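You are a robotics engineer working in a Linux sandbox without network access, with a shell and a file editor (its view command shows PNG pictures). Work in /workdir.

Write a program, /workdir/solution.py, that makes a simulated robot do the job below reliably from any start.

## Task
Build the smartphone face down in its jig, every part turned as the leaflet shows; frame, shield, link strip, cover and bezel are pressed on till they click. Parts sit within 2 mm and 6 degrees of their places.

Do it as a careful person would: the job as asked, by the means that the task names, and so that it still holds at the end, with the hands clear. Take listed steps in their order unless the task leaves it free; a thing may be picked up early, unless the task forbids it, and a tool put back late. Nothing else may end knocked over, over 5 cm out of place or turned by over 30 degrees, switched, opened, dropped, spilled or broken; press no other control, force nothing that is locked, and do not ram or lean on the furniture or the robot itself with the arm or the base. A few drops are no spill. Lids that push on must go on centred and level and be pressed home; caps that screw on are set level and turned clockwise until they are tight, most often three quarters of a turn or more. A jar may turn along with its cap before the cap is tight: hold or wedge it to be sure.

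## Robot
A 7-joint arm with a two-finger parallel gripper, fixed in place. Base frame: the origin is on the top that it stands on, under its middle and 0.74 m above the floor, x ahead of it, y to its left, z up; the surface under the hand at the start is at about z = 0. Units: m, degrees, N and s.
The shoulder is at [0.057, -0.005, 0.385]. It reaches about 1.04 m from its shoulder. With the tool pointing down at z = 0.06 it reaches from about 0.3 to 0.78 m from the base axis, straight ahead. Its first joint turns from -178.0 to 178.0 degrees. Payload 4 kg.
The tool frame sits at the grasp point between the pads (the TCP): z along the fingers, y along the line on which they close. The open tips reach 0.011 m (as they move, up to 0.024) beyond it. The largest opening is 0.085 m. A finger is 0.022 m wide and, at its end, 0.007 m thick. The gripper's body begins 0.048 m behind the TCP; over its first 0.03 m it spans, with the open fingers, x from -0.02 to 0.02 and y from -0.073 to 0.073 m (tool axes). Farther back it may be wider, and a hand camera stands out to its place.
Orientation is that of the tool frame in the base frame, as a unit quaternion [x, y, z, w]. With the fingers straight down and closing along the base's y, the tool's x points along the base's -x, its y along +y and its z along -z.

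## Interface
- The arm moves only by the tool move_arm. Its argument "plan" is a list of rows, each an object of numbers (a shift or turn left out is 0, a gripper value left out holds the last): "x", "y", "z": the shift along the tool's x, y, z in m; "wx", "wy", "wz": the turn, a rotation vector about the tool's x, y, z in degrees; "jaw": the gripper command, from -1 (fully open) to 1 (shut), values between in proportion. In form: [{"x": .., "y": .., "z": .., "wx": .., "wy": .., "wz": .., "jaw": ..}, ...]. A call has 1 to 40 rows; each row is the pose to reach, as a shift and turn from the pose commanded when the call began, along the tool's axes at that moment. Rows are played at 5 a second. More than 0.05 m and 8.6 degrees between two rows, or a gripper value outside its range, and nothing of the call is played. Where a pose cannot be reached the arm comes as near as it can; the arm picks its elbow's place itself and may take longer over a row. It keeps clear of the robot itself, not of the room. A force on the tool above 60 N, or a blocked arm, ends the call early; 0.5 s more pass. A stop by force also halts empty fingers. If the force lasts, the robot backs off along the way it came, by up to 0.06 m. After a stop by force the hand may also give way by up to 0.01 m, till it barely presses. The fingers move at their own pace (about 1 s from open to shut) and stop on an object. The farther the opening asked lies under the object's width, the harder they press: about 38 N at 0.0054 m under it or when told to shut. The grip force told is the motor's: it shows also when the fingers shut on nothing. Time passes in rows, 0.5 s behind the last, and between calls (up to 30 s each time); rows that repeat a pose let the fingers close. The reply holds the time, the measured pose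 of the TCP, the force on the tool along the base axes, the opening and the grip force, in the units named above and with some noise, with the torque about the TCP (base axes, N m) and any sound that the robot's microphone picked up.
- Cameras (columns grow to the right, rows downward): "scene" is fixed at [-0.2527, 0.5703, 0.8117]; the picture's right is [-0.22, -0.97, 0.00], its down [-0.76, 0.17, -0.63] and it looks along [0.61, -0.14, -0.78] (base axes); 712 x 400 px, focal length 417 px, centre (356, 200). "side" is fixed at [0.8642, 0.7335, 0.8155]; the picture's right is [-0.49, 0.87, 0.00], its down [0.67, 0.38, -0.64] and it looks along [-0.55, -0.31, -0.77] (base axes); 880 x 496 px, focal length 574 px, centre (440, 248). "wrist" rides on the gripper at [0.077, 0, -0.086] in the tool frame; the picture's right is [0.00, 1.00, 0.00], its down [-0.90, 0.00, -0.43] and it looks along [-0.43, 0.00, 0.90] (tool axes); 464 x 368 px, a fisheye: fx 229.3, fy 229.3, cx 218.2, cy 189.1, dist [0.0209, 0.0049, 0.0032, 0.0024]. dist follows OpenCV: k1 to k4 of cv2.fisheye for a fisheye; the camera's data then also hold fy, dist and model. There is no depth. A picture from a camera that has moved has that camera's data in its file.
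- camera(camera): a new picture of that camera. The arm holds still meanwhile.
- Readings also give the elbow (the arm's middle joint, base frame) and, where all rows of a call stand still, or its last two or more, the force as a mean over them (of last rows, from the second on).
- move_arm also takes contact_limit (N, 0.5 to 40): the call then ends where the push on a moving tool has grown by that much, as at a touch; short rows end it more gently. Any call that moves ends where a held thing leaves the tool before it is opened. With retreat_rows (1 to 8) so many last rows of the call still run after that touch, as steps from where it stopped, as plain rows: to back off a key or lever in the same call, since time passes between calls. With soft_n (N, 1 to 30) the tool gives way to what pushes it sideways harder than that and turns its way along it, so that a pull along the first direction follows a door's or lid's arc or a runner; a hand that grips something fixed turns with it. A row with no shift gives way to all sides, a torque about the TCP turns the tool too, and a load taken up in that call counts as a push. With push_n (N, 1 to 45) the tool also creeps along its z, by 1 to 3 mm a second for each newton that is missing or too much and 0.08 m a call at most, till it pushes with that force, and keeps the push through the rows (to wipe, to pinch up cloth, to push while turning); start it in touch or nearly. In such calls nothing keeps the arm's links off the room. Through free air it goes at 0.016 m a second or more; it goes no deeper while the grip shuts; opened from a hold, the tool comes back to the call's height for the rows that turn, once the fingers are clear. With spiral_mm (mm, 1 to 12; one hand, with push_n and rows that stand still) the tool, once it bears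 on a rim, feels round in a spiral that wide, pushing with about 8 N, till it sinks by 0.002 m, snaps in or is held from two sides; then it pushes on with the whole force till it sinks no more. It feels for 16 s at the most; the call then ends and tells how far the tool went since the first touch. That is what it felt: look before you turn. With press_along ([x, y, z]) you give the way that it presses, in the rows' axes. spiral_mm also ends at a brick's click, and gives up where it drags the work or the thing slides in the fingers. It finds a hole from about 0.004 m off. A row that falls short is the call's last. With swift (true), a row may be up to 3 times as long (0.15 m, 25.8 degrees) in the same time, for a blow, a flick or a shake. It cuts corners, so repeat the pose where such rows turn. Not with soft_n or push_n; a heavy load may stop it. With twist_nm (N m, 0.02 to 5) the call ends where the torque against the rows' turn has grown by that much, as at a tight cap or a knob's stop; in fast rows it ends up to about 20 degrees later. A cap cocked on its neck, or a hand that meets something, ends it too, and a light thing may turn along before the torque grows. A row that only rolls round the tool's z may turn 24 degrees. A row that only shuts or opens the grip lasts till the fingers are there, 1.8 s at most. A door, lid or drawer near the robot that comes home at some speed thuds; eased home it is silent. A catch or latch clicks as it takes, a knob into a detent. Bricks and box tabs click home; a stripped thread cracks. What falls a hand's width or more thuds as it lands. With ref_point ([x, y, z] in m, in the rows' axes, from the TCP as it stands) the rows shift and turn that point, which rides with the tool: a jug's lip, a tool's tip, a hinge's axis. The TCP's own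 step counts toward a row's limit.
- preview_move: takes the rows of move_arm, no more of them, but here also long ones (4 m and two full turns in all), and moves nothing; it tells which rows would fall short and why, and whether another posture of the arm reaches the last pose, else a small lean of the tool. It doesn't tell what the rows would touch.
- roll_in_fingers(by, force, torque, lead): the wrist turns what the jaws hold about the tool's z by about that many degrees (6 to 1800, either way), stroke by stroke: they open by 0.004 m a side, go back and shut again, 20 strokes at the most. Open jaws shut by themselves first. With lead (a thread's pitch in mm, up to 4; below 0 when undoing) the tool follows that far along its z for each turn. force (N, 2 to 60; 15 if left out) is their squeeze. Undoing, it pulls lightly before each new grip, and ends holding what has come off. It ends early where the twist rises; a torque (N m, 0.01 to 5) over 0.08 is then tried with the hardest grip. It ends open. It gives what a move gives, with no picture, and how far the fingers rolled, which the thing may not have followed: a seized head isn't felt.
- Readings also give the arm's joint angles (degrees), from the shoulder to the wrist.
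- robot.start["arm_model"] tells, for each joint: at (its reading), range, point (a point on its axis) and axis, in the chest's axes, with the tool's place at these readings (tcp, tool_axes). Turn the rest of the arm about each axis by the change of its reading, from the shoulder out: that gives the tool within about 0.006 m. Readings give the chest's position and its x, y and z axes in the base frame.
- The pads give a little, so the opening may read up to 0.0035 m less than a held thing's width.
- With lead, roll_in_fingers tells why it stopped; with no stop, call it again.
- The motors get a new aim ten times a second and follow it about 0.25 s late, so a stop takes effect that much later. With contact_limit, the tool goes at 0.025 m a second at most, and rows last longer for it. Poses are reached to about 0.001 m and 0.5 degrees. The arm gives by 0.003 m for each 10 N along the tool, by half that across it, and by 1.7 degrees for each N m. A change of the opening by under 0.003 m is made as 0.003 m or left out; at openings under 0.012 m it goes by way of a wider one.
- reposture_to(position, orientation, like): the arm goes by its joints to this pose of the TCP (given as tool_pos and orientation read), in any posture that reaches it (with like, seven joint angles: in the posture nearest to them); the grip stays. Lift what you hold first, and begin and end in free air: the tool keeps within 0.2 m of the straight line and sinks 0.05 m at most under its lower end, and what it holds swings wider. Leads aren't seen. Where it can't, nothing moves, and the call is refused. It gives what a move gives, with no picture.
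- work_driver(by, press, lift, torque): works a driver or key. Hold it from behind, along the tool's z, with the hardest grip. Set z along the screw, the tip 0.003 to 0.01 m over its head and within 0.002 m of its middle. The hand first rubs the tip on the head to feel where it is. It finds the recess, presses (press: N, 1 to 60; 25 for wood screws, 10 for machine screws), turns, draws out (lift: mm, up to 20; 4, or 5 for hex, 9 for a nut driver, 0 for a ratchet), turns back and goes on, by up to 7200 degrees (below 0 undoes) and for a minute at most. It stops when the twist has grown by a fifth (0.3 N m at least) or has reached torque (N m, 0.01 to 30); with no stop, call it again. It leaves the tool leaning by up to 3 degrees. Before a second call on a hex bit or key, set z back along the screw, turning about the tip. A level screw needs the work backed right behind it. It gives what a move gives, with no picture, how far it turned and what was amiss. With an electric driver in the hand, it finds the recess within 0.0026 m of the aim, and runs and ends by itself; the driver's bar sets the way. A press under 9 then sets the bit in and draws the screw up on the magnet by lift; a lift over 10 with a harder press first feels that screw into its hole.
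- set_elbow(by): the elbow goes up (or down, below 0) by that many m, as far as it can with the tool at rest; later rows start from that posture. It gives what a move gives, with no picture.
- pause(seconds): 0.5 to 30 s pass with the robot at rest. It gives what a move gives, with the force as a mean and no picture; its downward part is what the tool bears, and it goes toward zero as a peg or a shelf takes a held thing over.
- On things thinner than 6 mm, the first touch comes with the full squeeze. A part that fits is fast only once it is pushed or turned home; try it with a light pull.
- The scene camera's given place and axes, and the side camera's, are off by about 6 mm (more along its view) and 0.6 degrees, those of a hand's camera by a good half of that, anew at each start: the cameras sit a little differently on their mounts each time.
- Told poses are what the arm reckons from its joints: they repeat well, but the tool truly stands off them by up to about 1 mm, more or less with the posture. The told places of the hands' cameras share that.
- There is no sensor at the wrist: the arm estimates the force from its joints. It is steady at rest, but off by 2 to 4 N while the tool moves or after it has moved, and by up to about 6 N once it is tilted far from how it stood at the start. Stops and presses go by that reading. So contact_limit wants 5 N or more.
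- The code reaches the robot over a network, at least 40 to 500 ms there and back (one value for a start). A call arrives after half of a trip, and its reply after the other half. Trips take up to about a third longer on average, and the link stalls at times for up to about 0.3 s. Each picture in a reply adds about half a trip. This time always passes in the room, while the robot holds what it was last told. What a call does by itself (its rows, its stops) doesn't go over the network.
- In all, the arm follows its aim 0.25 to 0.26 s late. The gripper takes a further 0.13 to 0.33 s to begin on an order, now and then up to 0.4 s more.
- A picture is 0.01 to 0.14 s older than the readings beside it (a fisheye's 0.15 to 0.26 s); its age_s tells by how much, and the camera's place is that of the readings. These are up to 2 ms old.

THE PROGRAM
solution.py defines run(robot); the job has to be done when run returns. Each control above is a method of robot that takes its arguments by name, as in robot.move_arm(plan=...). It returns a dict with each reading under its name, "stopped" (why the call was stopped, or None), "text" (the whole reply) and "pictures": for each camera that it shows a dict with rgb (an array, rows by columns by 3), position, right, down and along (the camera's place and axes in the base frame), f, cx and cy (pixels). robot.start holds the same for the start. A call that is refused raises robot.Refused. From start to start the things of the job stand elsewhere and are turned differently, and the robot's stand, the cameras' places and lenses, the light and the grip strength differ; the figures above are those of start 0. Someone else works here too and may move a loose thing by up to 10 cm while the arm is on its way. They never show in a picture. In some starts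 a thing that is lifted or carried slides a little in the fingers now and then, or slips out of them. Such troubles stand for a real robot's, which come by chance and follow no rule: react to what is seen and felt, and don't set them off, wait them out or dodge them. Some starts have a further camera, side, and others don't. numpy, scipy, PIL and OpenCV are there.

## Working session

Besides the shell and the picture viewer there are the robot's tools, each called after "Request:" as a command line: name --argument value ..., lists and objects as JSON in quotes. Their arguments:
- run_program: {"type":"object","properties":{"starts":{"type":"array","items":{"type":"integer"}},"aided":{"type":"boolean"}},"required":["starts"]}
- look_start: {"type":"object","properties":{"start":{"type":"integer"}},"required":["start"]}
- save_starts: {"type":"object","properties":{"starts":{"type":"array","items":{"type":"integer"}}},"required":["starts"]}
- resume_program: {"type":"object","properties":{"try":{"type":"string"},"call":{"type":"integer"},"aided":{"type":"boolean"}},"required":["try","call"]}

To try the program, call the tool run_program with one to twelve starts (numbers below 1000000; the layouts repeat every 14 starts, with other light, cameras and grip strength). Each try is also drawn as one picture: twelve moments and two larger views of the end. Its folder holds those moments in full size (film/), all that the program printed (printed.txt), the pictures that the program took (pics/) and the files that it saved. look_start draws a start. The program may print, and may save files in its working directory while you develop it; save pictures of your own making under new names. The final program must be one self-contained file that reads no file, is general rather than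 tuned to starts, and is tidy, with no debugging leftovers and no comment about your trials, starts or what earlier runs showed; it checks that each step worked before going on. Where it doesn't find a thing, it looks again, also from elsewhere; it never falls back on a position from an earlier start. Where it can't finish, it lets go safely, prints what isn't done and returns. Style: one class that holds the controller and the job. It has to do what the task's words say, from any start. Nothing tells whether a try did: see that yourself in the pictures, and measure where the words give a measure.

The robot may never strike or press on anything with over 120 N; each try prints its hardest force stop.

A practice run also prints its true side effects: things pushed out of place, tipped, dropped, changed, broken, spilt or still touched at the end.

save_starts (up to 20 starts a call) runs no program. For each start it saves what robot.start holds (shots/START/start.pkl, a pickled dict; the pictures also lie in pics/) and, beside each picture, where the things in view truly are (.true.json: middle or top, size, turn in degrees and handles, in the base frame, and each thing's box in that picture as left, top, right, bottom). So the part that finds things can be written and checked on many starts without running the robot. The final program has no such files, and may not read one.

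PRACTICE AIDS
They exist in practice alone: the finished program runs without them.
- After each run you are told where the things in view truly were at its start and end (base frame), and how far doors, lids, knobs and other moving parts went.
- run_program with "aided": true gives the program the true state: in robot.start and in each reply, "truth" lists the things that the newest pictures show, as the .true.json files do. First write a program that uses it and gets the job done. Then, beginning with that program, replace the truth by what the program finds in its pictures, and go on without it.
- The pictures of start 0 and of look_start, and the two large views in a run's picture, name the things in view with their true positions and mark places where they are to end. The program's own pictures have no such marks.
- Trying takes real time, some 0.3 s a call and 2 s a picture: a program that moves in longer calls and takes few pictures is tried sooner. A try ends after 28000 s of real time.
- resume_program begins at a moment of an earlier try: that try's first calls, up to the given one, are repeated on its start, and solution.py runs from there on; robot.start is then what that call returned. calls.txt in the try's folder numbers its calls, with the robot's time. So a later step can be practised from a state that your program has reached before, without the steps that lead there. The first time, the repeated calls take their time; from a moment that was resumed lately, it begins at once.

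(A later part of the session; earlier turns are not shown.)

View /workdir/tmp/a.png

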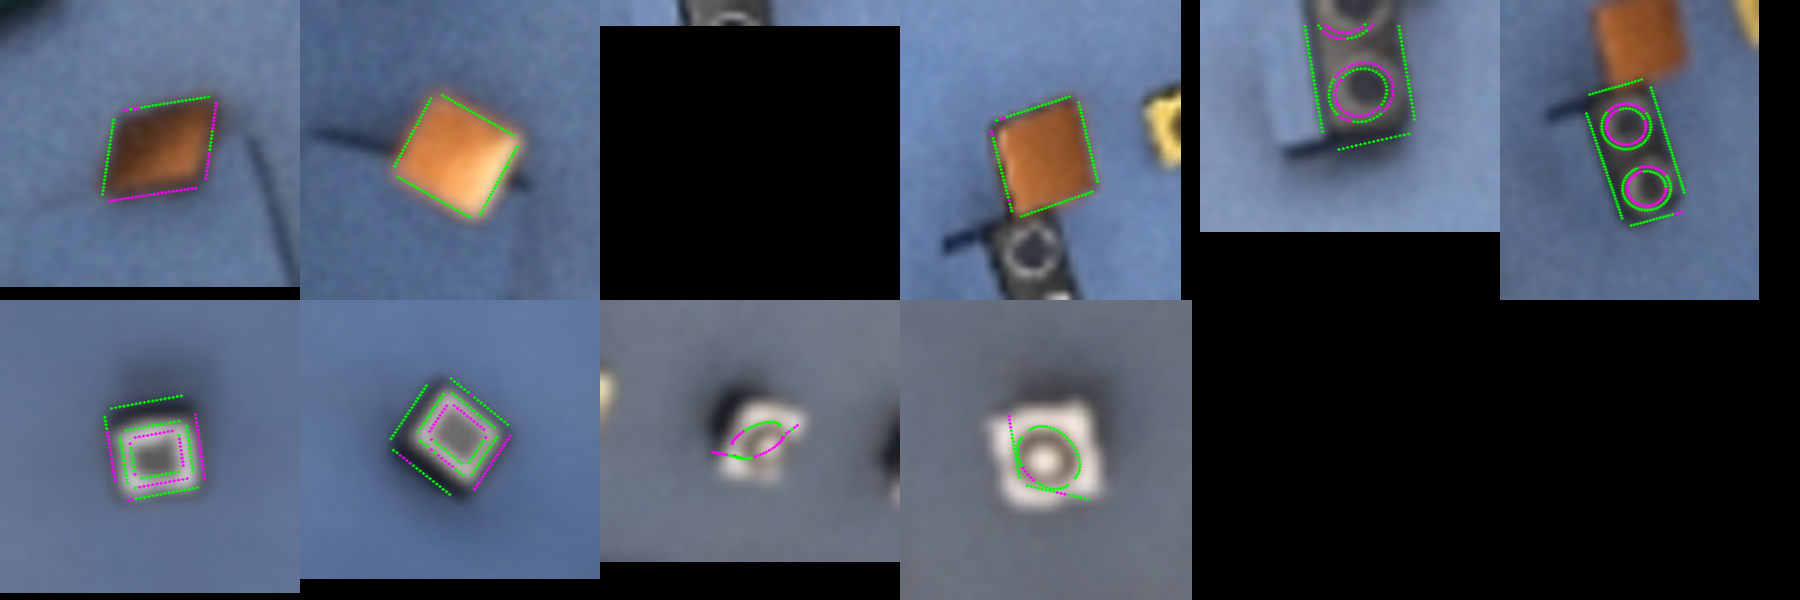

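```bash
cd /workdir && wc -l src/*.py && cat mk.py && cat p45.py | head -150
```

```text
   114 src/00_head.py
    42 src/10_init.py
   347 src/20_vision.py
   229 src/30_arm.py
   433 src/40_find.py
   191 src/50_plan.py
   403 src/60_job.py
     4 src/90_run.py
  1763 total
"""mk.py [exp.py [checkpoint.pkl]] : builds solution.py"""
import sys,glob,base64,zlib
s=''.join(open(f).read() for f in sorted(glob.glob('src/*.py')))
if len(sys.argv)>1:
    state=repr(base64.b64encode(zlib.compress(open(sys.argv[2],'rb').read())).decode()) if len(sys.argv)>2 else 'None'
    s+=open('dev.py').read()+f'\nSTATE={state}\n'+open(sys.argv[1]).read()
else:
    s=''.join(l for l in s.splitlines(True) if not l.strip().startswith('self.log('))
open('solution.py','w').write(s)
compile(s,'solution.py','exec')
from ed import *
sub('50_plan.py',"""        sunk = min(0, self.headroom(self.underside(name, self.poses[name], -MM), name).min())
        series, ends = [(0, 0, self.poses[name], None)], []
""","""        overlap, series, ends = self.overlap(name, self.poses[name]), [(0, 0, self.poses[name], None)], []
""")
sub('50_plan.py',"""if all(self.headroom(self.underside(name, stop, -MM), name).min() > sunk - MM for stop in ((pose + goal) / 2, goal)):""",
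"""if all(self.overlap(name, stop) <= overlap for stop in ((pose + goal) / 2, goal)):""")
sub('50_plan.py',"""    def plan_shove(self, name):""","""    def overlap(self, name, pose):
        \"\"\"The share of a part's underside that would be within other things at a pose.\"\"\"
        return (self.headroom(self.underside(name, pose, -MM), name) < -1.5 * MM).mean()

    def plan_shove(self, name):""")
sub('40_find.py',"""        \"\"\"Corrects the poses of the jig and of the large parts that show in it. Returns how well the jig was seen.\"\"\"
        on_top = ('cover',) if 'cover' in self.fitted else ('frame', 'main board') if 'frame' in self.fitted else ('display',)
""","""        \"\"\"Corrects the poses of the jig and of the large parts that show in it. Returns how well the jig was seen.\"\"\"
        on_top = ['cover'] if 'cover' in self.fitted else ['frame'] if 'frame' in self.fitted else ['display']
        if on_top == ['frame'] and self.held != 'link strip':  # the fingers that hold the strip hide the board
            on_top.append('main board')
""")
sub('60_job.py',"""        self.locate('main board')
        shift, turn""","""        views = self.locate('main board')
        self.place('main board', self.level(self.poses['main board']))
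        self.track_phone(views)
        shift, turn""")
sub('60_job.py',"bodies) < .5 * self.colour_score","bodies) < .3 * self.colour_score")
sub('40_find.py',"model['shape'][plates, 5] + .009)","model['shape'][plates, 5] + .016)")
sub('40_find.py',"""        points = self.underside(name, pose @ self.pose((0, 0, min(.75 * model['flank'], 4.5 * MM))), -1.5 * MM)
""","""        level = min(.75 * model['flank'], 4.5 * MM)
        points = self.underside(name, pose @ self.pose((0, 0, level)), -1.5 * MM)
""")
sub('40_find.py',"room.min() > model['flank'] + .008 and","room.min() > level + .008 and")
```

```bash
cd /workdir && cat src/00_head.py src/10_init.py
```

```text
"""Builds the smartphone in its jig, in the order and the turn that the leaflet shows."""
import contextlib
import functools
import itertools

import cv2
import numpy as np
from scipy.spatial.transform import Rotation

MM = 1e-3
DEG = np.pi / 180

# Typical look of each surface, and how far its hue may stray.
COLOURS = {
    'table': ((130, 157, 138), .06), 'tray': ((86, 108, 148), .11), 'dark': ((60, 61, 61), .09),
    'grey': ((175, 177, 178), .06), 'white': ((225, 222, 212), .06), 'red': ((190, 75, 63), .2),
    'orange': ((215, 145, 85), .15), 'yellow': ((222, 192, 62), .18), 'gold': ((215, 185, 85), .2),
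    'copper': ((200, 120, 65), .19), 'teal': ((68, 142, 128), .13), 'green': ((60, 108, 74), .14),
    'blue': ((50, 80, 128), .15), 'slate': ((85, 85, 85), .07), 'steel': ((110, 110, 110), .08),
    'lens': ((60, 61, 61), .11),
}
# The surfaces that a plain face of some colour may be mistaken for.
LOOKALIKES = {'copper': ('orange',), 'gold': ('yellow',), 'dark': ('dark', 'slate'), 'grey': ('grey',)}

# The stands that are moulded into the small tray, by the part that each is made for: (x, y, width, length) in mm.
STANDS = {
    'battery': (-95, 48, 43, 46), 'main board': (-5, 62, 43, 21), 'shield': (68, 62, 15, 16),
    'bezel': (-80, -14, 25, 12), 'loudspeaker': (-10, 0, 12, 12), 'charging board': (44, 0, 16, 12),
    'link strip': (108, -28, 8, 60), 'earpiece': (-108, -62, 17, 12), 'gold camera': (-58, -62, 10, 12),
    'silver camera': (-10, -62, 12, 12), 'motor': (40, -62, 10, 12),
}

# Each thing is a stack of plates: (x, y, width, length, bottom, top, colour), in mm from the middle of
# its underside, with y toward the top end of the phone. A length of 0 makes the plate a disc.
MODELS = {
    'jig': [(0, 0, 100, 166, 0, 13.3, 'slate'), (0, 0, 48, 112, 13.3, 20, 'red')]
    + [(a * 32.4, b * 57, 3.6, 20, 13.3, 26, 'white') for a in (-1, 1) for b in (-1, 1)]
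    + [(a * 24.2, b * 65.3, 13, 3.4, 13.3, 26, 'white') for a in (-1, 1) for b in (-1, 1)],
    'display': [(0, 0, 60, 126, 0, 3, 'dark'), (0, 0, 55.3, 121.3, 3, 3, 'grey'), (0, 2.8, 46.5, 54.8, 3, 3, 'orange'),
                (0, -46.9, 22.2, 20.3, 3, 3, 'orange'), (0, -45, 9, 7.2, 3, 3, 'dark'), (0, 54.2, 5.8, 0, 3, 3, 'dark')],
    'frame': [(0, 0, 60, 126, 0, 2.5, 'grey')]
    + [(a * 17.7, -14.35, 8.8, 46.2, 2.5, 2.5, 'yellow') for a in (-1, 1)]
    + [(a * 27.55, 0, 1.6, 123.4, 2.5, 5, 'dark') for a in (-1, 1)]
    + [(0, y, 53.5, 1.6, 2.5, 5, 'dark') for y in (-60.9, -43.3, 14.6, 43.7, 60.9)]
    + [(x, y, 1.6, 16, 2.5, 5, 'dark') for x, y in ((-10.35, -52.1), (12.4, -52.1), (-4.45, 52.3), (10.6, 52.3))],
    'motor': [(0, 0, 12.7, 14.8, 0, 5.8, 'grey'), (0, 0, 8.8, 0, 5.8, 5.8, 'red')],
    'charging board': [(0, 0, 20.1, 14.8, 0, 3, 'blue'), (-1.1, -4, 8.7, 6.8, 3, 4.7, 'grey'),
                       (0, 4.2, 10.1, 4, 3, 4.5, 'dark'), (0, 4.2, 8, 1.4, 4.5, 4.5, 'gold')],
    'loudspeaker': [(0, 0, 14.8, 14.8, 0, 5.7, 'dark'), (0, 0, 10.7, 11.3, 5.7, 5.7, 'grey'),
                    (0, 0, 7.6, 8.3, 5.7, 5.7, 'dark')],
    'silver camera': [(0, 0, 14.7, 14.6, 0, 5.2, 'grey'), (0, 0, 10.8, 0, 5.2, 7, 'dark')],
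    'gold camera': [(0, 0, 12.6, 14.6, 0, 4.6, 'gold'), (0, 0, 8.1, 0, 4.6, 6.4, 'lens')],
    'earpiece': [(0, 0, 20.8, 14.7, 0, 5.6, 'white'), (0, 0, 14.4, 4.6, 5.6, 5.6, 'dark')],
    'main board': [(0, 0, 52.3, 26.2, 0, 3.5, 'green'), (-15.6, 0, 15.6, 16.6, 3.5, 5.6, 'dark'),
                   (3, 4.5, 8, 9.2, 3.5, 4.2, 'dark'), (17, -3, 13.8, 13.8, 3.5, 4.4, 'grey'),
                   (1, -8.5, 10.1, 4, 3.5, 4.5, 'dark'), (1, -8.5, 8, 1.4, 4.5, 4.5, 'gold')],
    'battery': [(0, 0, 52.1, 54.7, 0, 5, 'dark'), (0, 23, 51.8, 8.7, 5, 5, 'yellow')],
    'shield': [(0, 0, 18.5, 19.5, 0, 2.8, 'copper')],
    'link strip': [(0, 0, 10, 62.6, 0, 1.5, 'orange')] + [(0, b * 34.1, 11.8, 5.8, 0, 2.4, 'grey') for b in (-1, 1)],
    'cover': [(0, 0, 60, 126, 0, 9, 'teal'), (10.6, 52.3, 27, 11, 9, 11, 'dark')],
    'bezel': [(0, 0, 30.1, 14.1, 0, 4.2, 'dark')] + [(a * 7.5, 0, 10.3, 0, 4.2, 4.2, 'steel') for a in (-1, 1)]
    + [(a * 7.5, 0, 8.2, 0, 4.2, 4.2, 'dark') for a in (-1, 1)],
    'small tray': [(0, 0, 300, 210, 0, 4, 'tray')] + [(*stand, 4, 11, 'tray') for stand in STANDS.values()]
    + [(a * 147.5, 0, 5, 210, 0, 11, 'tray') for a in (-1, 1)] + [(0, b * 102.5, 300, 5, 0, 11, 'tray') for b in (-1, 1)],
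    'large tray': [(0, 0, 300, 190, 0, 4, 'tray'), (0, 0, 50, 116, 4, 11, 'tray'), (92, 0, 50, 116, 4, 11, 'tray')]
    + [(a * 147.5, 0, 5, 190, 0, 11, 'tray') for a in (-1, 1)] + [(0, b * 92.5, 300, 5, 0, 11, 'tray') for b in (-1, 1)],
}

# The steps: each part, what it is set on, and where on that (mm). All parts are turned as the jig is.
# The link strip only clicks with free room beneath it, so the main board waits on the battery till it has.
STEPS = (
    ('display', 'jig', (0, 0, 20)),
    ('frame', 'display', (0, 0, 3)),
    ('motor', 'frame', (20, -52.1, 2.5)),
    ('charging board', 'frame', (1, -52.1, 2.5)),
    ('loudspeaker', 'frame', (-18.95, -52.1, 2.5)),
    ('silver camera', 'frame', (19.05, 52.3, 2.5)),
    ('gold camera', 'frame', (3.05, 52.3, 2.5)),
    ('earpiece', 'frame', (-16, 52.3, 2.5)),
    ('battery', 'frame', (0, -14.3, 2.5)),
    ('main board', 'battery', (0, 12, 5)),
    ('shield', 'main board', (-15.6, 0, 4.7)),
    ('link strip', 'main board', (1, -42.8, 4.8)),
    ('main board', 'frame', (0, 29.15, 2.5)),
    ('cover', 'frame', (0, 0, 2.5)),
    ('bezel', 'cover', (10.6, 52.3, 9.4)),
)
TRAYS = ('small tray', 'large tray')
PARTS = tuple(dict.fromkeys(step[0] for step in STEPS))
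# In how many turns a thing looks the same.
SYMMETRY = {'loudspeaker': 4, 'silver camera': 4, 'motor': 2, 'gold camera': 2, 'earpiece': 2, 'shield': 2,
            'link strip': 2, 'bezel': 2, 'small tray': 2, 'large tray': 2}
# How high a part's sides are, where that is more than its lowest plate (mm).
FLANKS = {'charging board': 4.6, 'link strip': 1.5}
CLICKING = ('frame', 'shield', 'link strip', 'cover', 'bezel')
# The ways in which a small part may come to lie, as turns from upright: on its face, or on one of its edges.
TUMBLES = ((0, 180, 0), (90, 0, 0), (-90, 0, 0), (0, 90, 0), (0, -90, 0))

FACE_DOWN = np.diag([-1.0, 1.0, -1.0, 1.0])
CAMERA = np.array([.077, 0, -.086])
PAD = np.array([0, 0, .02])
CRUISE = .048  # the height that clears all things on the bench
PLAY = .008  # how much wider than a part the fingers open to take it
RELEASE = .004  # and to let go of it
SQUEEZE = .0035  # how much narrower they are told to be while they hold it
PUSH_OPENING = .03  # the opening at which one finger of a leaning hand stands out enough to push
BLUNT = .0023  # the end of a finger that has no pad
PITCH_BITE = (0, 10, 20, 60), (0, .8, .6, -1.1)  # what a pitch of the hand (degrees) adds to a shallow grip's worth (mm)
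HOVER = .0015  # how far above its seat a part rests before it clicks
SMALL = .035  # the length up to which a part can turn over as it falls
AWKWARD = 6  # the cost from which a grip is worth preparing for
LEAFLET = np.array([.21, .1485, .002])
CORNERS = np.array(list(itertools.product((-1, 1), repeat=3)))
EDGES = np.array([point for point in itertools.product(range(-3, 4), repeat=3) if sorted(map(abs, point))[1] == 3]) / 3


class Trouble(Exception):
    """A step went wrong in a way that a new attempt may mend."""


class OutOfReach(Trouble):
    """The arm cannot get to a pose."""


class Stuck(Exception):
    """The job cannot go on."""


class PhoneBuilder:
    """The controller of the arm and the job that it does."""

    def __init__(self, robot):
        self.robot = robot
        self.attitudes = {name: self.build_attitudes(name) for name in MODELS}
        self.models = {name: attitudes[0] for name, attitudes in self.attitudes.items()}
        self.poses = {}
        self.seats = {name: (base, place) for name, base, place in reversed(STEPS)}
        self.fitted, self.astray = set(), set()
        self.failed_holds = {name: [] for name in PARTS}
        self.shoved, self.overview = [], []
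        self.table = 0.0
        self.snaps = 0
        self.cameras = [name for name in robot.start['pictures'] if name != 'wrist']
        self.held = self.held_width = self.grip = self.leaflet = None
        self.mount = np.eye(4)
        self.balance = np.ones(3, np.float32)
        chain, chest = robot.start['arm_model'], np.array(robot.start['chest position'])
        axes = np.array(chain['axis'])
        self.chain = list(zip(np.array(chain['point']) + chest, axes / np.linalg.norm(axes, axis=1)[:, None],
                              np.radians(chain['at'])))
        self.limits = np.radians(chain['range'])
        self.chain_end = self.pose(chain['tcp'] + chest, Rotation.from_matrix(np.transpose(chain['tool_axes'])).as_rotvec())
        self.shoulder = np.append(self.chain[0][0][:2], chest[2])
        self.note(robot.start)
        self.aim = self.tool
```

```bash
cd /workdir && cat src/20_vision.py
```

```text
    # ------------------------------------------------------------------ geometry

    @staticmethod
    def pose(position=(0, 0, 0), turn=(0, 0, 0)):
        """A 4 x 4 pose from a position and a rotation vector."""
        matrix = np.eye(4)
        matrix[:3, :3] = cv2.Rodrigues(np.array(turn, float))[0]
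        matrix[:3, 3] = position
        return matrix

    @staticmethod
    def apply(pose, points):
        return points @ pose[:3, :3].T + pose[:3, 3]

    @staticmethod
    def turn_of(pose):
        return Rotation.from_matrix(pose[:3, :3]).as_rotvec()

    @staticmethod
    def yaw_of(pose):
        return np.arctan2(pose[1, 0] - pose[0, 1], pose[0, 0] + pose[1, 1])

    @staticmethod
    def tilt_of(pose):
        return np.arccos(min(1, abs(pose[2, 2])))

    def level(self, pose):
        return self.pose(pose[:3, 3], (0, 0, self.yaw_of(pose)))

    def shifted(self, pose, shift):
        return self.pose(shift) @ pose

    def gap(self, first, second):
        """The shift and the turn that lead from the first pose to the second, along the axes of the first."""
        between = np.linalg.inv(first) @ second
        return between[:3, 3], self.turn_of(between)

    # ------------------------------------------------------------------ models

    def build_attitudes(self, name):
        """A model of a thing for each way in which it can lie, upright first. Its 'frame' is the thing's own axes."""
        upright = dict(self.build_model(MODELS[name]), frame=np.eye(4), flank=FLANKS.get(name, MODELS[name][0][5]) * MM)
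        attitudes = [upright]
        solids = [plate for plate in MODELS[name] if plate[5] > plate[4]]
        for turn in TUMBLES if upright['size'].max() < SMALL else ():
            frame = self.pose(turn=np.radians(turn)).round()
            middles = self.apply(frame, upright['middles'])
            halves = abs(self.apply(frame, np.array([(plate[2], plate[3] or plate[2], plate[5] - plate[4]) for plate in solids]))) * MM / 2
            frame[:3, 3] = -np.append(middles[0, :2], (middles - halves)[:, 2].min())
            plates = [(x, y, 2 * a, 2 * b, z - c, z + c, plate[6])
                      for (x, y, z), (a, b, c), plate in zip((middles + frame[:3, 3]) / MM, halves / MM, solids)]
            attitudes.append(dict(self.build_model(plates), frame=frame, flank=plates[0][5] * MM))
        return attitudes

    def build_model(self, plates):
        """Turns a stack of plates into boxes, and into sample points on the edges that show from above."""
        shape = np.array([plate[:6] for plate in plates], float) * MM
        disc = shape[:, 3] == 0
        shape[disc, 3] = shape[disc, 2]
        half = shape[:, 2:4] / 2
        solid = shape[:, 5] > shape[:, 4]
        model = dict(shape=shape, disc=disc, colours=[plate[6] for plate in plates],
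                     size=np.append(2 * (abs(shape[:, :2]) + half).max(0), shape[:, 5].max()),
                     middles=np.c_[shape[:, :2], shape[:, 4:6].mean(1)][solid],
                     halves=np.c_[half * np.where(disc, .8, 1)[:, None], (shape[:, 5] - shape[:, 4]) / 2][solid])
        spacing = np.clip(model['size'][:2].mean() / 40, .7 * MM, 4 * MM)
        points, normals, owners = [], [], []
        for index, middle in enumerate(shape[:, :2]):
            if disc[index]:
                angles = np.linspace(0, 2 * np.pi, int(2 * np.pi * half[index, 0] / spacing) + 4, endpoint=False)
                outward = np.c_[np.cos(angles), np.sin(angles)]
                rim = outward * half[index]
            else:
                rim, outward = [], []
                for normal in np.array([(1, 0), (-1, 0), (0, 1), (0, -1)]):
                    side = abs(normal[::-1]) * half[index]
                    run = .88 * side.sum() - .5 * MM
                    for share in np.linspace(-1, 1, int(2 * run / spacing) + 1) if run > spacing / 2 else ():
                        rim.append(normal * half[index] + abs(normal[::-1]) * run * share)
                        outward.append(normal)
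            points += list(middle + np.array(rim))
            normals += list(outward)
            owners += [index] * len(rim)
        points, normals, owners = np.array(points), np.array(normals, float), np.array(owners)
        inner = self.top_plate(model, points - .25 * MM * normals)
        outer = self.top_plate(model, points + .25 * MM * normals)
        names = np.array(model['colours'] + [''])
        keep = (inner == owners) & (names[inner] != names[outer]) & ((outer < 0) | (shape[outer, 5] <= shape[inner, 5]))
        inner, outer = inner[keep], outer[keep]
        rgb = np.array([COLOURS[name][0] for name in model['colours']], float)
        step = (rgb[outer] - rgb[inner]) * (outer >= 0)[:, None]
        model.update(points=np.c_[points[keep], shape[inner, 5]], normals=np.c_[normals[keep], np.zeros(keep.sum())],
                     feet=np.where(outer < 0, shape[inner, 4], shape[outer, 5]), inner=names[inner], outline=outer < 0,
                     step=step / np.maximum(np.linalg.norm(step, axis=1), 1)[:, None])
        return model

    @staticmethod
    def top_plate(model, points):
        """For each point of the plan view, the index of the plate that shows there, or -1."""
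        order = np.argsort(model['shape'][:, 5], kind='stable')[::-1]
        x, y, width, length = model['shape'][order, :4].T
        across, along = ((points[..., :1] - x) * 2 / width) ** 2, ((points[..., 1:] - y) * 2 / length) ** 2
        inside = np.where(model['disc'][order], across + along, np.maximum(across, along)) <= 1
        return np.where(inside.any(-1), order[inside.argmax(-1)], -1)

    def boxes_of(self, name, pose):
        return pose, self.models[name]['middles'], self.models[name]['halves']

    @staticmethod
    def tip_reach(width):
        """How far the finger tips stand beyond the grasp point at an opening."""
        return np.sqrt((57.5 * MM) ** 2 - (width / 2 - 5.5 * MM) ** 2) - 33.2 * MM

    def hand_boxes(self, tool, width):
        """The fingers, their links and the gripper's body."""
        tip, inner = self.tip_reach(width), width / 2
        near, far = min(inner, .012), inner + .043
        middles = [(0, 0, -.113), (0, 0, -.063)]
        halves = [(.038, .04, .035), (.02, .04, .015)]
        for side in (-1, 1):
            middles += [(0, side * (inner + .0035), tip - .019), (0, side * (inner + .011), tip - .036),
                        (0, side * (near + far) / 2, tip - .068)]
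            halves += [(.011, .0035, .019), (.012, .011, .014), (.02, (far - near) / 2, .024)]
        return tool, np.array(middles), np.array(halves)

    def hidden(self, points, eye, bodies, margin=0.0):
        """Which of the points lie behind one of the bodies (pose, box middles, box half sizes), seen from the eye."""
        result = np.zeros(len(points), bool)
        for pose, middles, halves in bodies if len(points) else ():
            back = np.linalg.inv(pose)
            start = self.apply(back, points)
            ray = self.apply(back, eye) - start
            ray[abs(ray) < 1e-9] = 1e-9
            grown = halves + (margin, margin, 0)
            low = (middles - grown - start[:, None]) / ray[:, None]
            high = (middles + grown - start[:, None]) / ray[:, None]
            enter, leave = np.minimum(low, high).max(2), np.maximum(low, high).min(2)
            result |= (leave > np.maximum(enter, 0) + .002).any(1)
        return result

    # ------------------------------------------------------------------ pictures

    def view_of(self, picture, hand=None):
        view = dict(picture, image=picture['rgb'] * (self.balance if hand else np.float32(1)), hand=hand, mounted=np.eye(4))
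        view['mounted'][:3] = np.c_[picture['right'], picture['down'], picture['along'], picture['position']]
        return view

    def eye_of(self, view):
        return view['mounted'] @ self.mount if view['hand'] else view['mounted']

    def project(self, view, points):
        """The pixels of points in the base frame, and whether they are in the picture."""
        eye = self.eye_of(view)
        local = (points - eye[:3, 3]) @ eye[:3, :3]
        radius = np.hypot(local[..., 0], local[..., 1]) + 1e-12
        angle = np.arctan2(radius, local[..., 2])
        if view.get('model') == 'fisheye':
            scale = angle * np.polyval(np.append(view['dist'][::-1], 1), angle ** 2) / radius
        else:
            scale = 1 / np.maximum(local[..., 2], 1e-3)
        pixels = local[..., :2] * scale[..., None] * (view['f'], view.get('fy', view['f'])) + (view['cx'], view['cy'])
        rows, columns = view['image'].shape[:2]
        inside = (pixels > 3).all(-1) & (pixels < (columns - 4, rows - 4)).all(-1) & (angle < 57 * DEG)
        return pixels, inside

    @staticmethod
    def sample(view, pixels):
        flat = pixels.reshape(len(pixels), -1, 2).astype(np.float32)
        values = cv2.remap(view['image'], flat, None, cv2.INTER_CUBIC, borderMode=cv2.BORDER_REPLICATE)
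        return values.reshape(pixels.shape[:-1] + (3,))

    @staticmethod
    def hue_of(rgb):
        red, green, blue = np.moveaxis(np.asarray(rgb, np.float32), -1, 0)
        mean = (red + green + blue) / 3 + 12
        return np.stack([(red - green) / mean, ((red + green) / 2 - blue) / mean], -1) * .7

    def likeness(self, rgb, colour, lenience=1.0):
        """How well pixels match a colour, from 0 to 1. Bright metal loses its hue in a highlight."""
        typical, spread = COLOURS[colour]
        match = 1 / (1 + (((self.hue_of(rgb) - self.hue_of(typical)) / (spread * lenience)) ** 2).sum(-1) ** 2 / 2)
        light = rgb.mean(-1)
        if colour == 'dark':
            return match * np.clip((135 - light) / 55, 0, 1)
        if colour in ('lens', 'slate'):
            return match * np.clip((185 - light) / 50, 0, 1)
        if colour == 'steel':
            return match * np.clip((light - 40) / 40, 0, 1)
        if colour in ('grey', 'white'):
            return match * np.clip((light - 60) / 55, 0, 1)
        if colour in ('gold', 'copper', 'orange', 'yellow'):
            match = match * np.clip((light - 40) / 35, 0, 1)
        if colour in ('gold', 'copper'):
            return np.maximum(match, np.clip((light - 190) / 40, 0, 1) * np.clip((rgb[..., 0] - rgb[..., 2]) / 30, 0, 1))
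        return match

    # ------------------------------------------------------------------ fitting a model to pictures

    def match_edges(self, name, pose, view, reach, bodies):
        """Looks for each visible edge point of a model within reach pixels of where the pose puts it.

        Returns the points, how the edge's pixel offset grows as they move, the offsets found and their weights.
        """
        model, eye = self.models[name], self.eye_of(view)[:3, 3]
        normals = model['normals'] @ pose[:3, :3].T
        tops = self.apply(pose, model['points'])
        feet = self.apply(pose, np.c_[model['points'][:, :2], model['feet']])
        facing = ((eye - tops) * normals).sum(1) > 0
        black = np.isin(model['inner'], ('dark', 'lens', 'slate', 'tray'))
        points = np.where((facing & black)[:, None], feet, tops)
        pixels, inside = self.project(view, points)
        slope = np.stack([self.project(view, points + axis)[0] - pixels for axis in np.eye(3) * 1e-5], -1) / 1e-5
        along = np.einsum('nij,nj->ni', slope, np.cross(pose[:3, 2], normals))
        along /= np.linalg.norm(along, axis=1)[:, None]
        across = along[:, ::-1] * (-1, 1)
        gradient = np.einsum('ni,nij->nj', across, slope)
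        flank = abs((gradient * (tops - feet)).sum(1)) * (facing & ~black)
        trust = np.where(flank > 3.5, .25, np.exp(-(flank / .8) ** 2))
        seen = inside & (trust > .1) & ~self.hidden(points + normals * .1 * MM, eye, [self.boxes_of(name, pose)])
        seen[seen] = ~self.hidden(points[seen], eye, bodies, .6 * MM)
        if view['hand']:
            seen[seen] = ~self.hidden(points[seen], eye, [view['hand']], -.6 * MM if name == self.held else 2 * MM)
        if not seen.any():
            return np.zeros((0, 3)), np.zeros((0, 3)), np.zeros(0), np.zeros(0), np.zeros(0)
        offsets = np.arange(-reach - 2, reach + 2.01, .25)
        lines = pixels[seen, None] + across[seen, None] * offsets[:, None]
        profile = sum(self.sample(view, lines + along[seen, None] * side) for side in (-1, 0, 1)) / 3
        change = profile[:, 12:-4] - profile[:, 4:-12]
        strength = np.where(model['outline'][seen, None], np.linalg.norm(change, axis=2),
                            np.einsum('nsc,nc->ns', change, model['step'][seen]))
        belongs = np.zeros(strength.shape)
        for colour in set(model['inner'][seen]):
            rows = model['inner'][seen] == colour
            within, beyond = self.likeness(profile[rows, 2:-14], colour), self.likeness(profile[rows, 14:-2], colour)
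            belongs[rows] = .25 + .75 * np.clip(within * (1.4 - beyond), 0, 1)
        offsets = offsets[8:-8]
        peak = np.zeros(strength.shape, bool)
        peak[:, 1:-1] = (strength[:, 1:-1] >= strength[:, :-2]) & (strength[:, 1:-1] > strength[:, 2:])
        merit = peak * np.sqrt(np.maximum(strength, 0)) * belongs * np.exp(-.5 * (offsets / reach) ** 2)
        rows, best = np.arange(len(merit)), np.clip(merit.argmax(1), 1, len(offsets) - 2)
        before, at, after = (strength[rows, best + k] for k in (-1, 0, 1))
        found = offsets[best] + .125 * np.clip((after - before) / np.maximum(2 * at - before - after, 1e-6), -1, 1)
        clear = peak[rows, best] * np.clip((at - 6) / 22, 0, 1) * np.sqrt(belongs[rows, best])
        return points[seen], gradient[seen], found, clear * trust[seen], trust[seen]

    def fit(self, name, pose, views, spread, reaches=(6, 4, 3, 2, 2), bodies=(), calibrate=False):
        """Moves a pose till the model's edges lie on those in the views; with calibrate, the hand camera too.

        spread tells how far it may be off: along its x, y and z in mm, then about them in degrees.
        Returns the pose and the share of the visible edges that agree with it.
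        """
        prior = 1 / (np.array(spread) * np.repeat((MM, DEG), 3)) ** 2
        if calibrate:
            prior = np.r_[prior, [(5 * MM) ** -2] * 3, [(.5 * DEG) ** -2] * 3]
        centre = self.pose((0, 0, self.models[name]['points'][:, 2].mean()))
        first = now = pose @ centre
        share = 0.0
        for reach in reaches:
            terms = []
            for view in views:
                points, gradient, *rest = self.match_edges(name, now @ np.linalg.inv(centre), view, reach, bodies)
                moves = [np.c_[gradient @ frame[:3, :3], np.cross(points - frame[:3, 3], gradient) @ frame[:3, :3]]
                         for frame in (now, self.eye_of(view))]
                terms.append((np.c_[moves[0], -moves[1]][:, :len(prior)], *rest))
            jacobian, found, weight, trust = map(np.concatenate, zip(*terms))
            if trust.sum() < 12:
                return pose, 0.0
            strayed = np.concatenate(self.gap(first, now) + self.gap(np.eye(4), self.mount))[:len(prior)]
            step = np.zeros(len(prior))
            for scale in np.array([.5, .35, .25, .25]) * reach:
                weighted = jacobian.T * (weight / (1 + ((found - jacobian @ step) / scale) ** 2))
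                step = np.linalg.solve(weighted @ jacobian + np.diag(prior), weighted @ found - prior * strayed)
            now = now @ self.pose(step[:3], step[3:6])
            if calibrate:
                self.mount = self.mount @ self.pose(step[6:9], step[9:])
            share = (weight * (abs(found - jacobian @ step) < .8)).sum() / trust.sum()
        return now @ np.linalg.inv(centre), share

    def colour_score(self, name, pose, views, bodies=(), extent=.92):
        """How well the colours on a thing's top, or on a middle share of it, agree with the views, from 0 to 1."""
        model = self.models[name]
        grid = np.stack(np.meshgrid(*[np.linspace(-.5, .5, 31) * extent * side for side in model['size'][:2]]), -1).reshape(-1, 2)
        plates = self.top_plate(model, grid)
        points = self.apply(pose, np.c_[grid, model['shape'][plates, 5] + .1 * MM])[plates >= 0]
        colours = np.array(model['colours'])[plates[plates >= 0]]
        matches, in_sight = {colour: [] for colour in set(colours)}, 0
        for view in views:
            eye = self.eye_of(view)[:3, 3]
            pixels, seen = self.project(view, points)
            seen &= ~self.hidden(points, eye, [view['hand']] if view['hand'] else [])
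            in_sight += seen.sum()
            seen &= ~self.hidden(points, eye, bodies)
            rgb = self.sample(view, pixels[None])[0]
            for colour in matches:
                matches[colour] += list(self.likeness(rgb[seen & (colours == colour)], colour, 1.3 if colour == 'dark' else 1.1))
        means = [(np.mean(values), len(values)) for values in matches.values() if values]
        if not means:
            return 0.0
        means, counts = np.array(means).T
        return float(np.exp(np.average(np.log(means + .02), weights=np.sqrt(counts))) * min(1, 2 * counts.sum() / in_sight))

    def plan_view(self, view, centre, radius, height, cell):
        """The picture as seen straight from above on a level plane, and where it shows that plane."""
        steps = np.arange(-radius, radius, cell)
        points = np.stack(np.broadcast_arrays(centre[0] + steps[None], centre[1] + steps[:, None], height), -1)
        pixels, seen = self.project(view, points)
        if view['hand']:
            coarse = points[::4, ::4]
            blocked = self.hidden(coarse.reshape(-1, 3), self.eye_of(view)[:3, 3], [view['hand']], 2 * MM)
            seen &= ~np.kron(blocked.reshape(coarse.shape[:2]), np.ones((4, 4), bool))[:len(steps), :len(steps)]
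        return self.sample(view, pixels), seen, points

    def candidates(self, name, view, centre, radius, height, count=3):
        """The likeliest level poses of a thing with its top near a height, by its pattern of colours: (score, pose)."""
        model = self.models[name]
        size = model['size']
        cell = max(.9 * MM, size[:2].mean() / 45)
        span = np.hypot(*size[:2]) / 2 + 4 * cell
        rgb, seen, points = self.plan_view(view, centre, radius + span, height, cell)
        colours = sorted(set(model['colours']))
        maps = {colour: np.where(seen, self.likeness(rgb, colour), .25).astype(np.float32) for colour in colours}
        reach = int(span / cell)
        grid = np.stack(np.meshgrid(*[np.arange(-reach, reach + 1) * cell] * 2), -1)
        best = yaws = 0
        for yaw in np.arange(0, 360, 8 if size[:2].max() > .04 else 15) * DEG:
            local = grid @ self.pose(turn=(0, 0, yaw))[:2, :2]
            plates = self.top_plate(model, local)
            beyond = (abs(local) - size[:2] / 2).max(-1)
            ring = (beyond > cell) & (beyond < 4 * cell)
            total = weights = 0
            for colour in colours:
                own = np.append(np.array(model['colours']) == colour, False)[plates]
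                other = (ring | (plates >= 0)) & ~own
                if own.any():
                    kernel = (own / own.sum() - .7 * other / other.sum()).astype(np.float32)
                    weight = own.sum() ** .25
                    total = total + weight * np.log(np.maximum(cv2.matchTemplate(maps[colour], kernel, cv2.TM_CCORR), 0) + .05)
                    weights += weight
            score = np.exp(total / weights)
            yaws, best = np.where(score > best, yaw, yaws), np.maximum(score, best)
        found = []
        for _ in range(count):
            row, column = np.unravel_index(best.argmax(), best.shape)
            place = points[row + reach, column + reach] - (0, 0, model['points'][:, 2].mean())
            found.append((float(best[row, column]), self.pose(place, (0, 0, yaws[row, column]))))
            cv2.circle(best, (int(column), int(row)), int(size[:2].min() / cell * .6) + 1, 0, -1)
        return found
```

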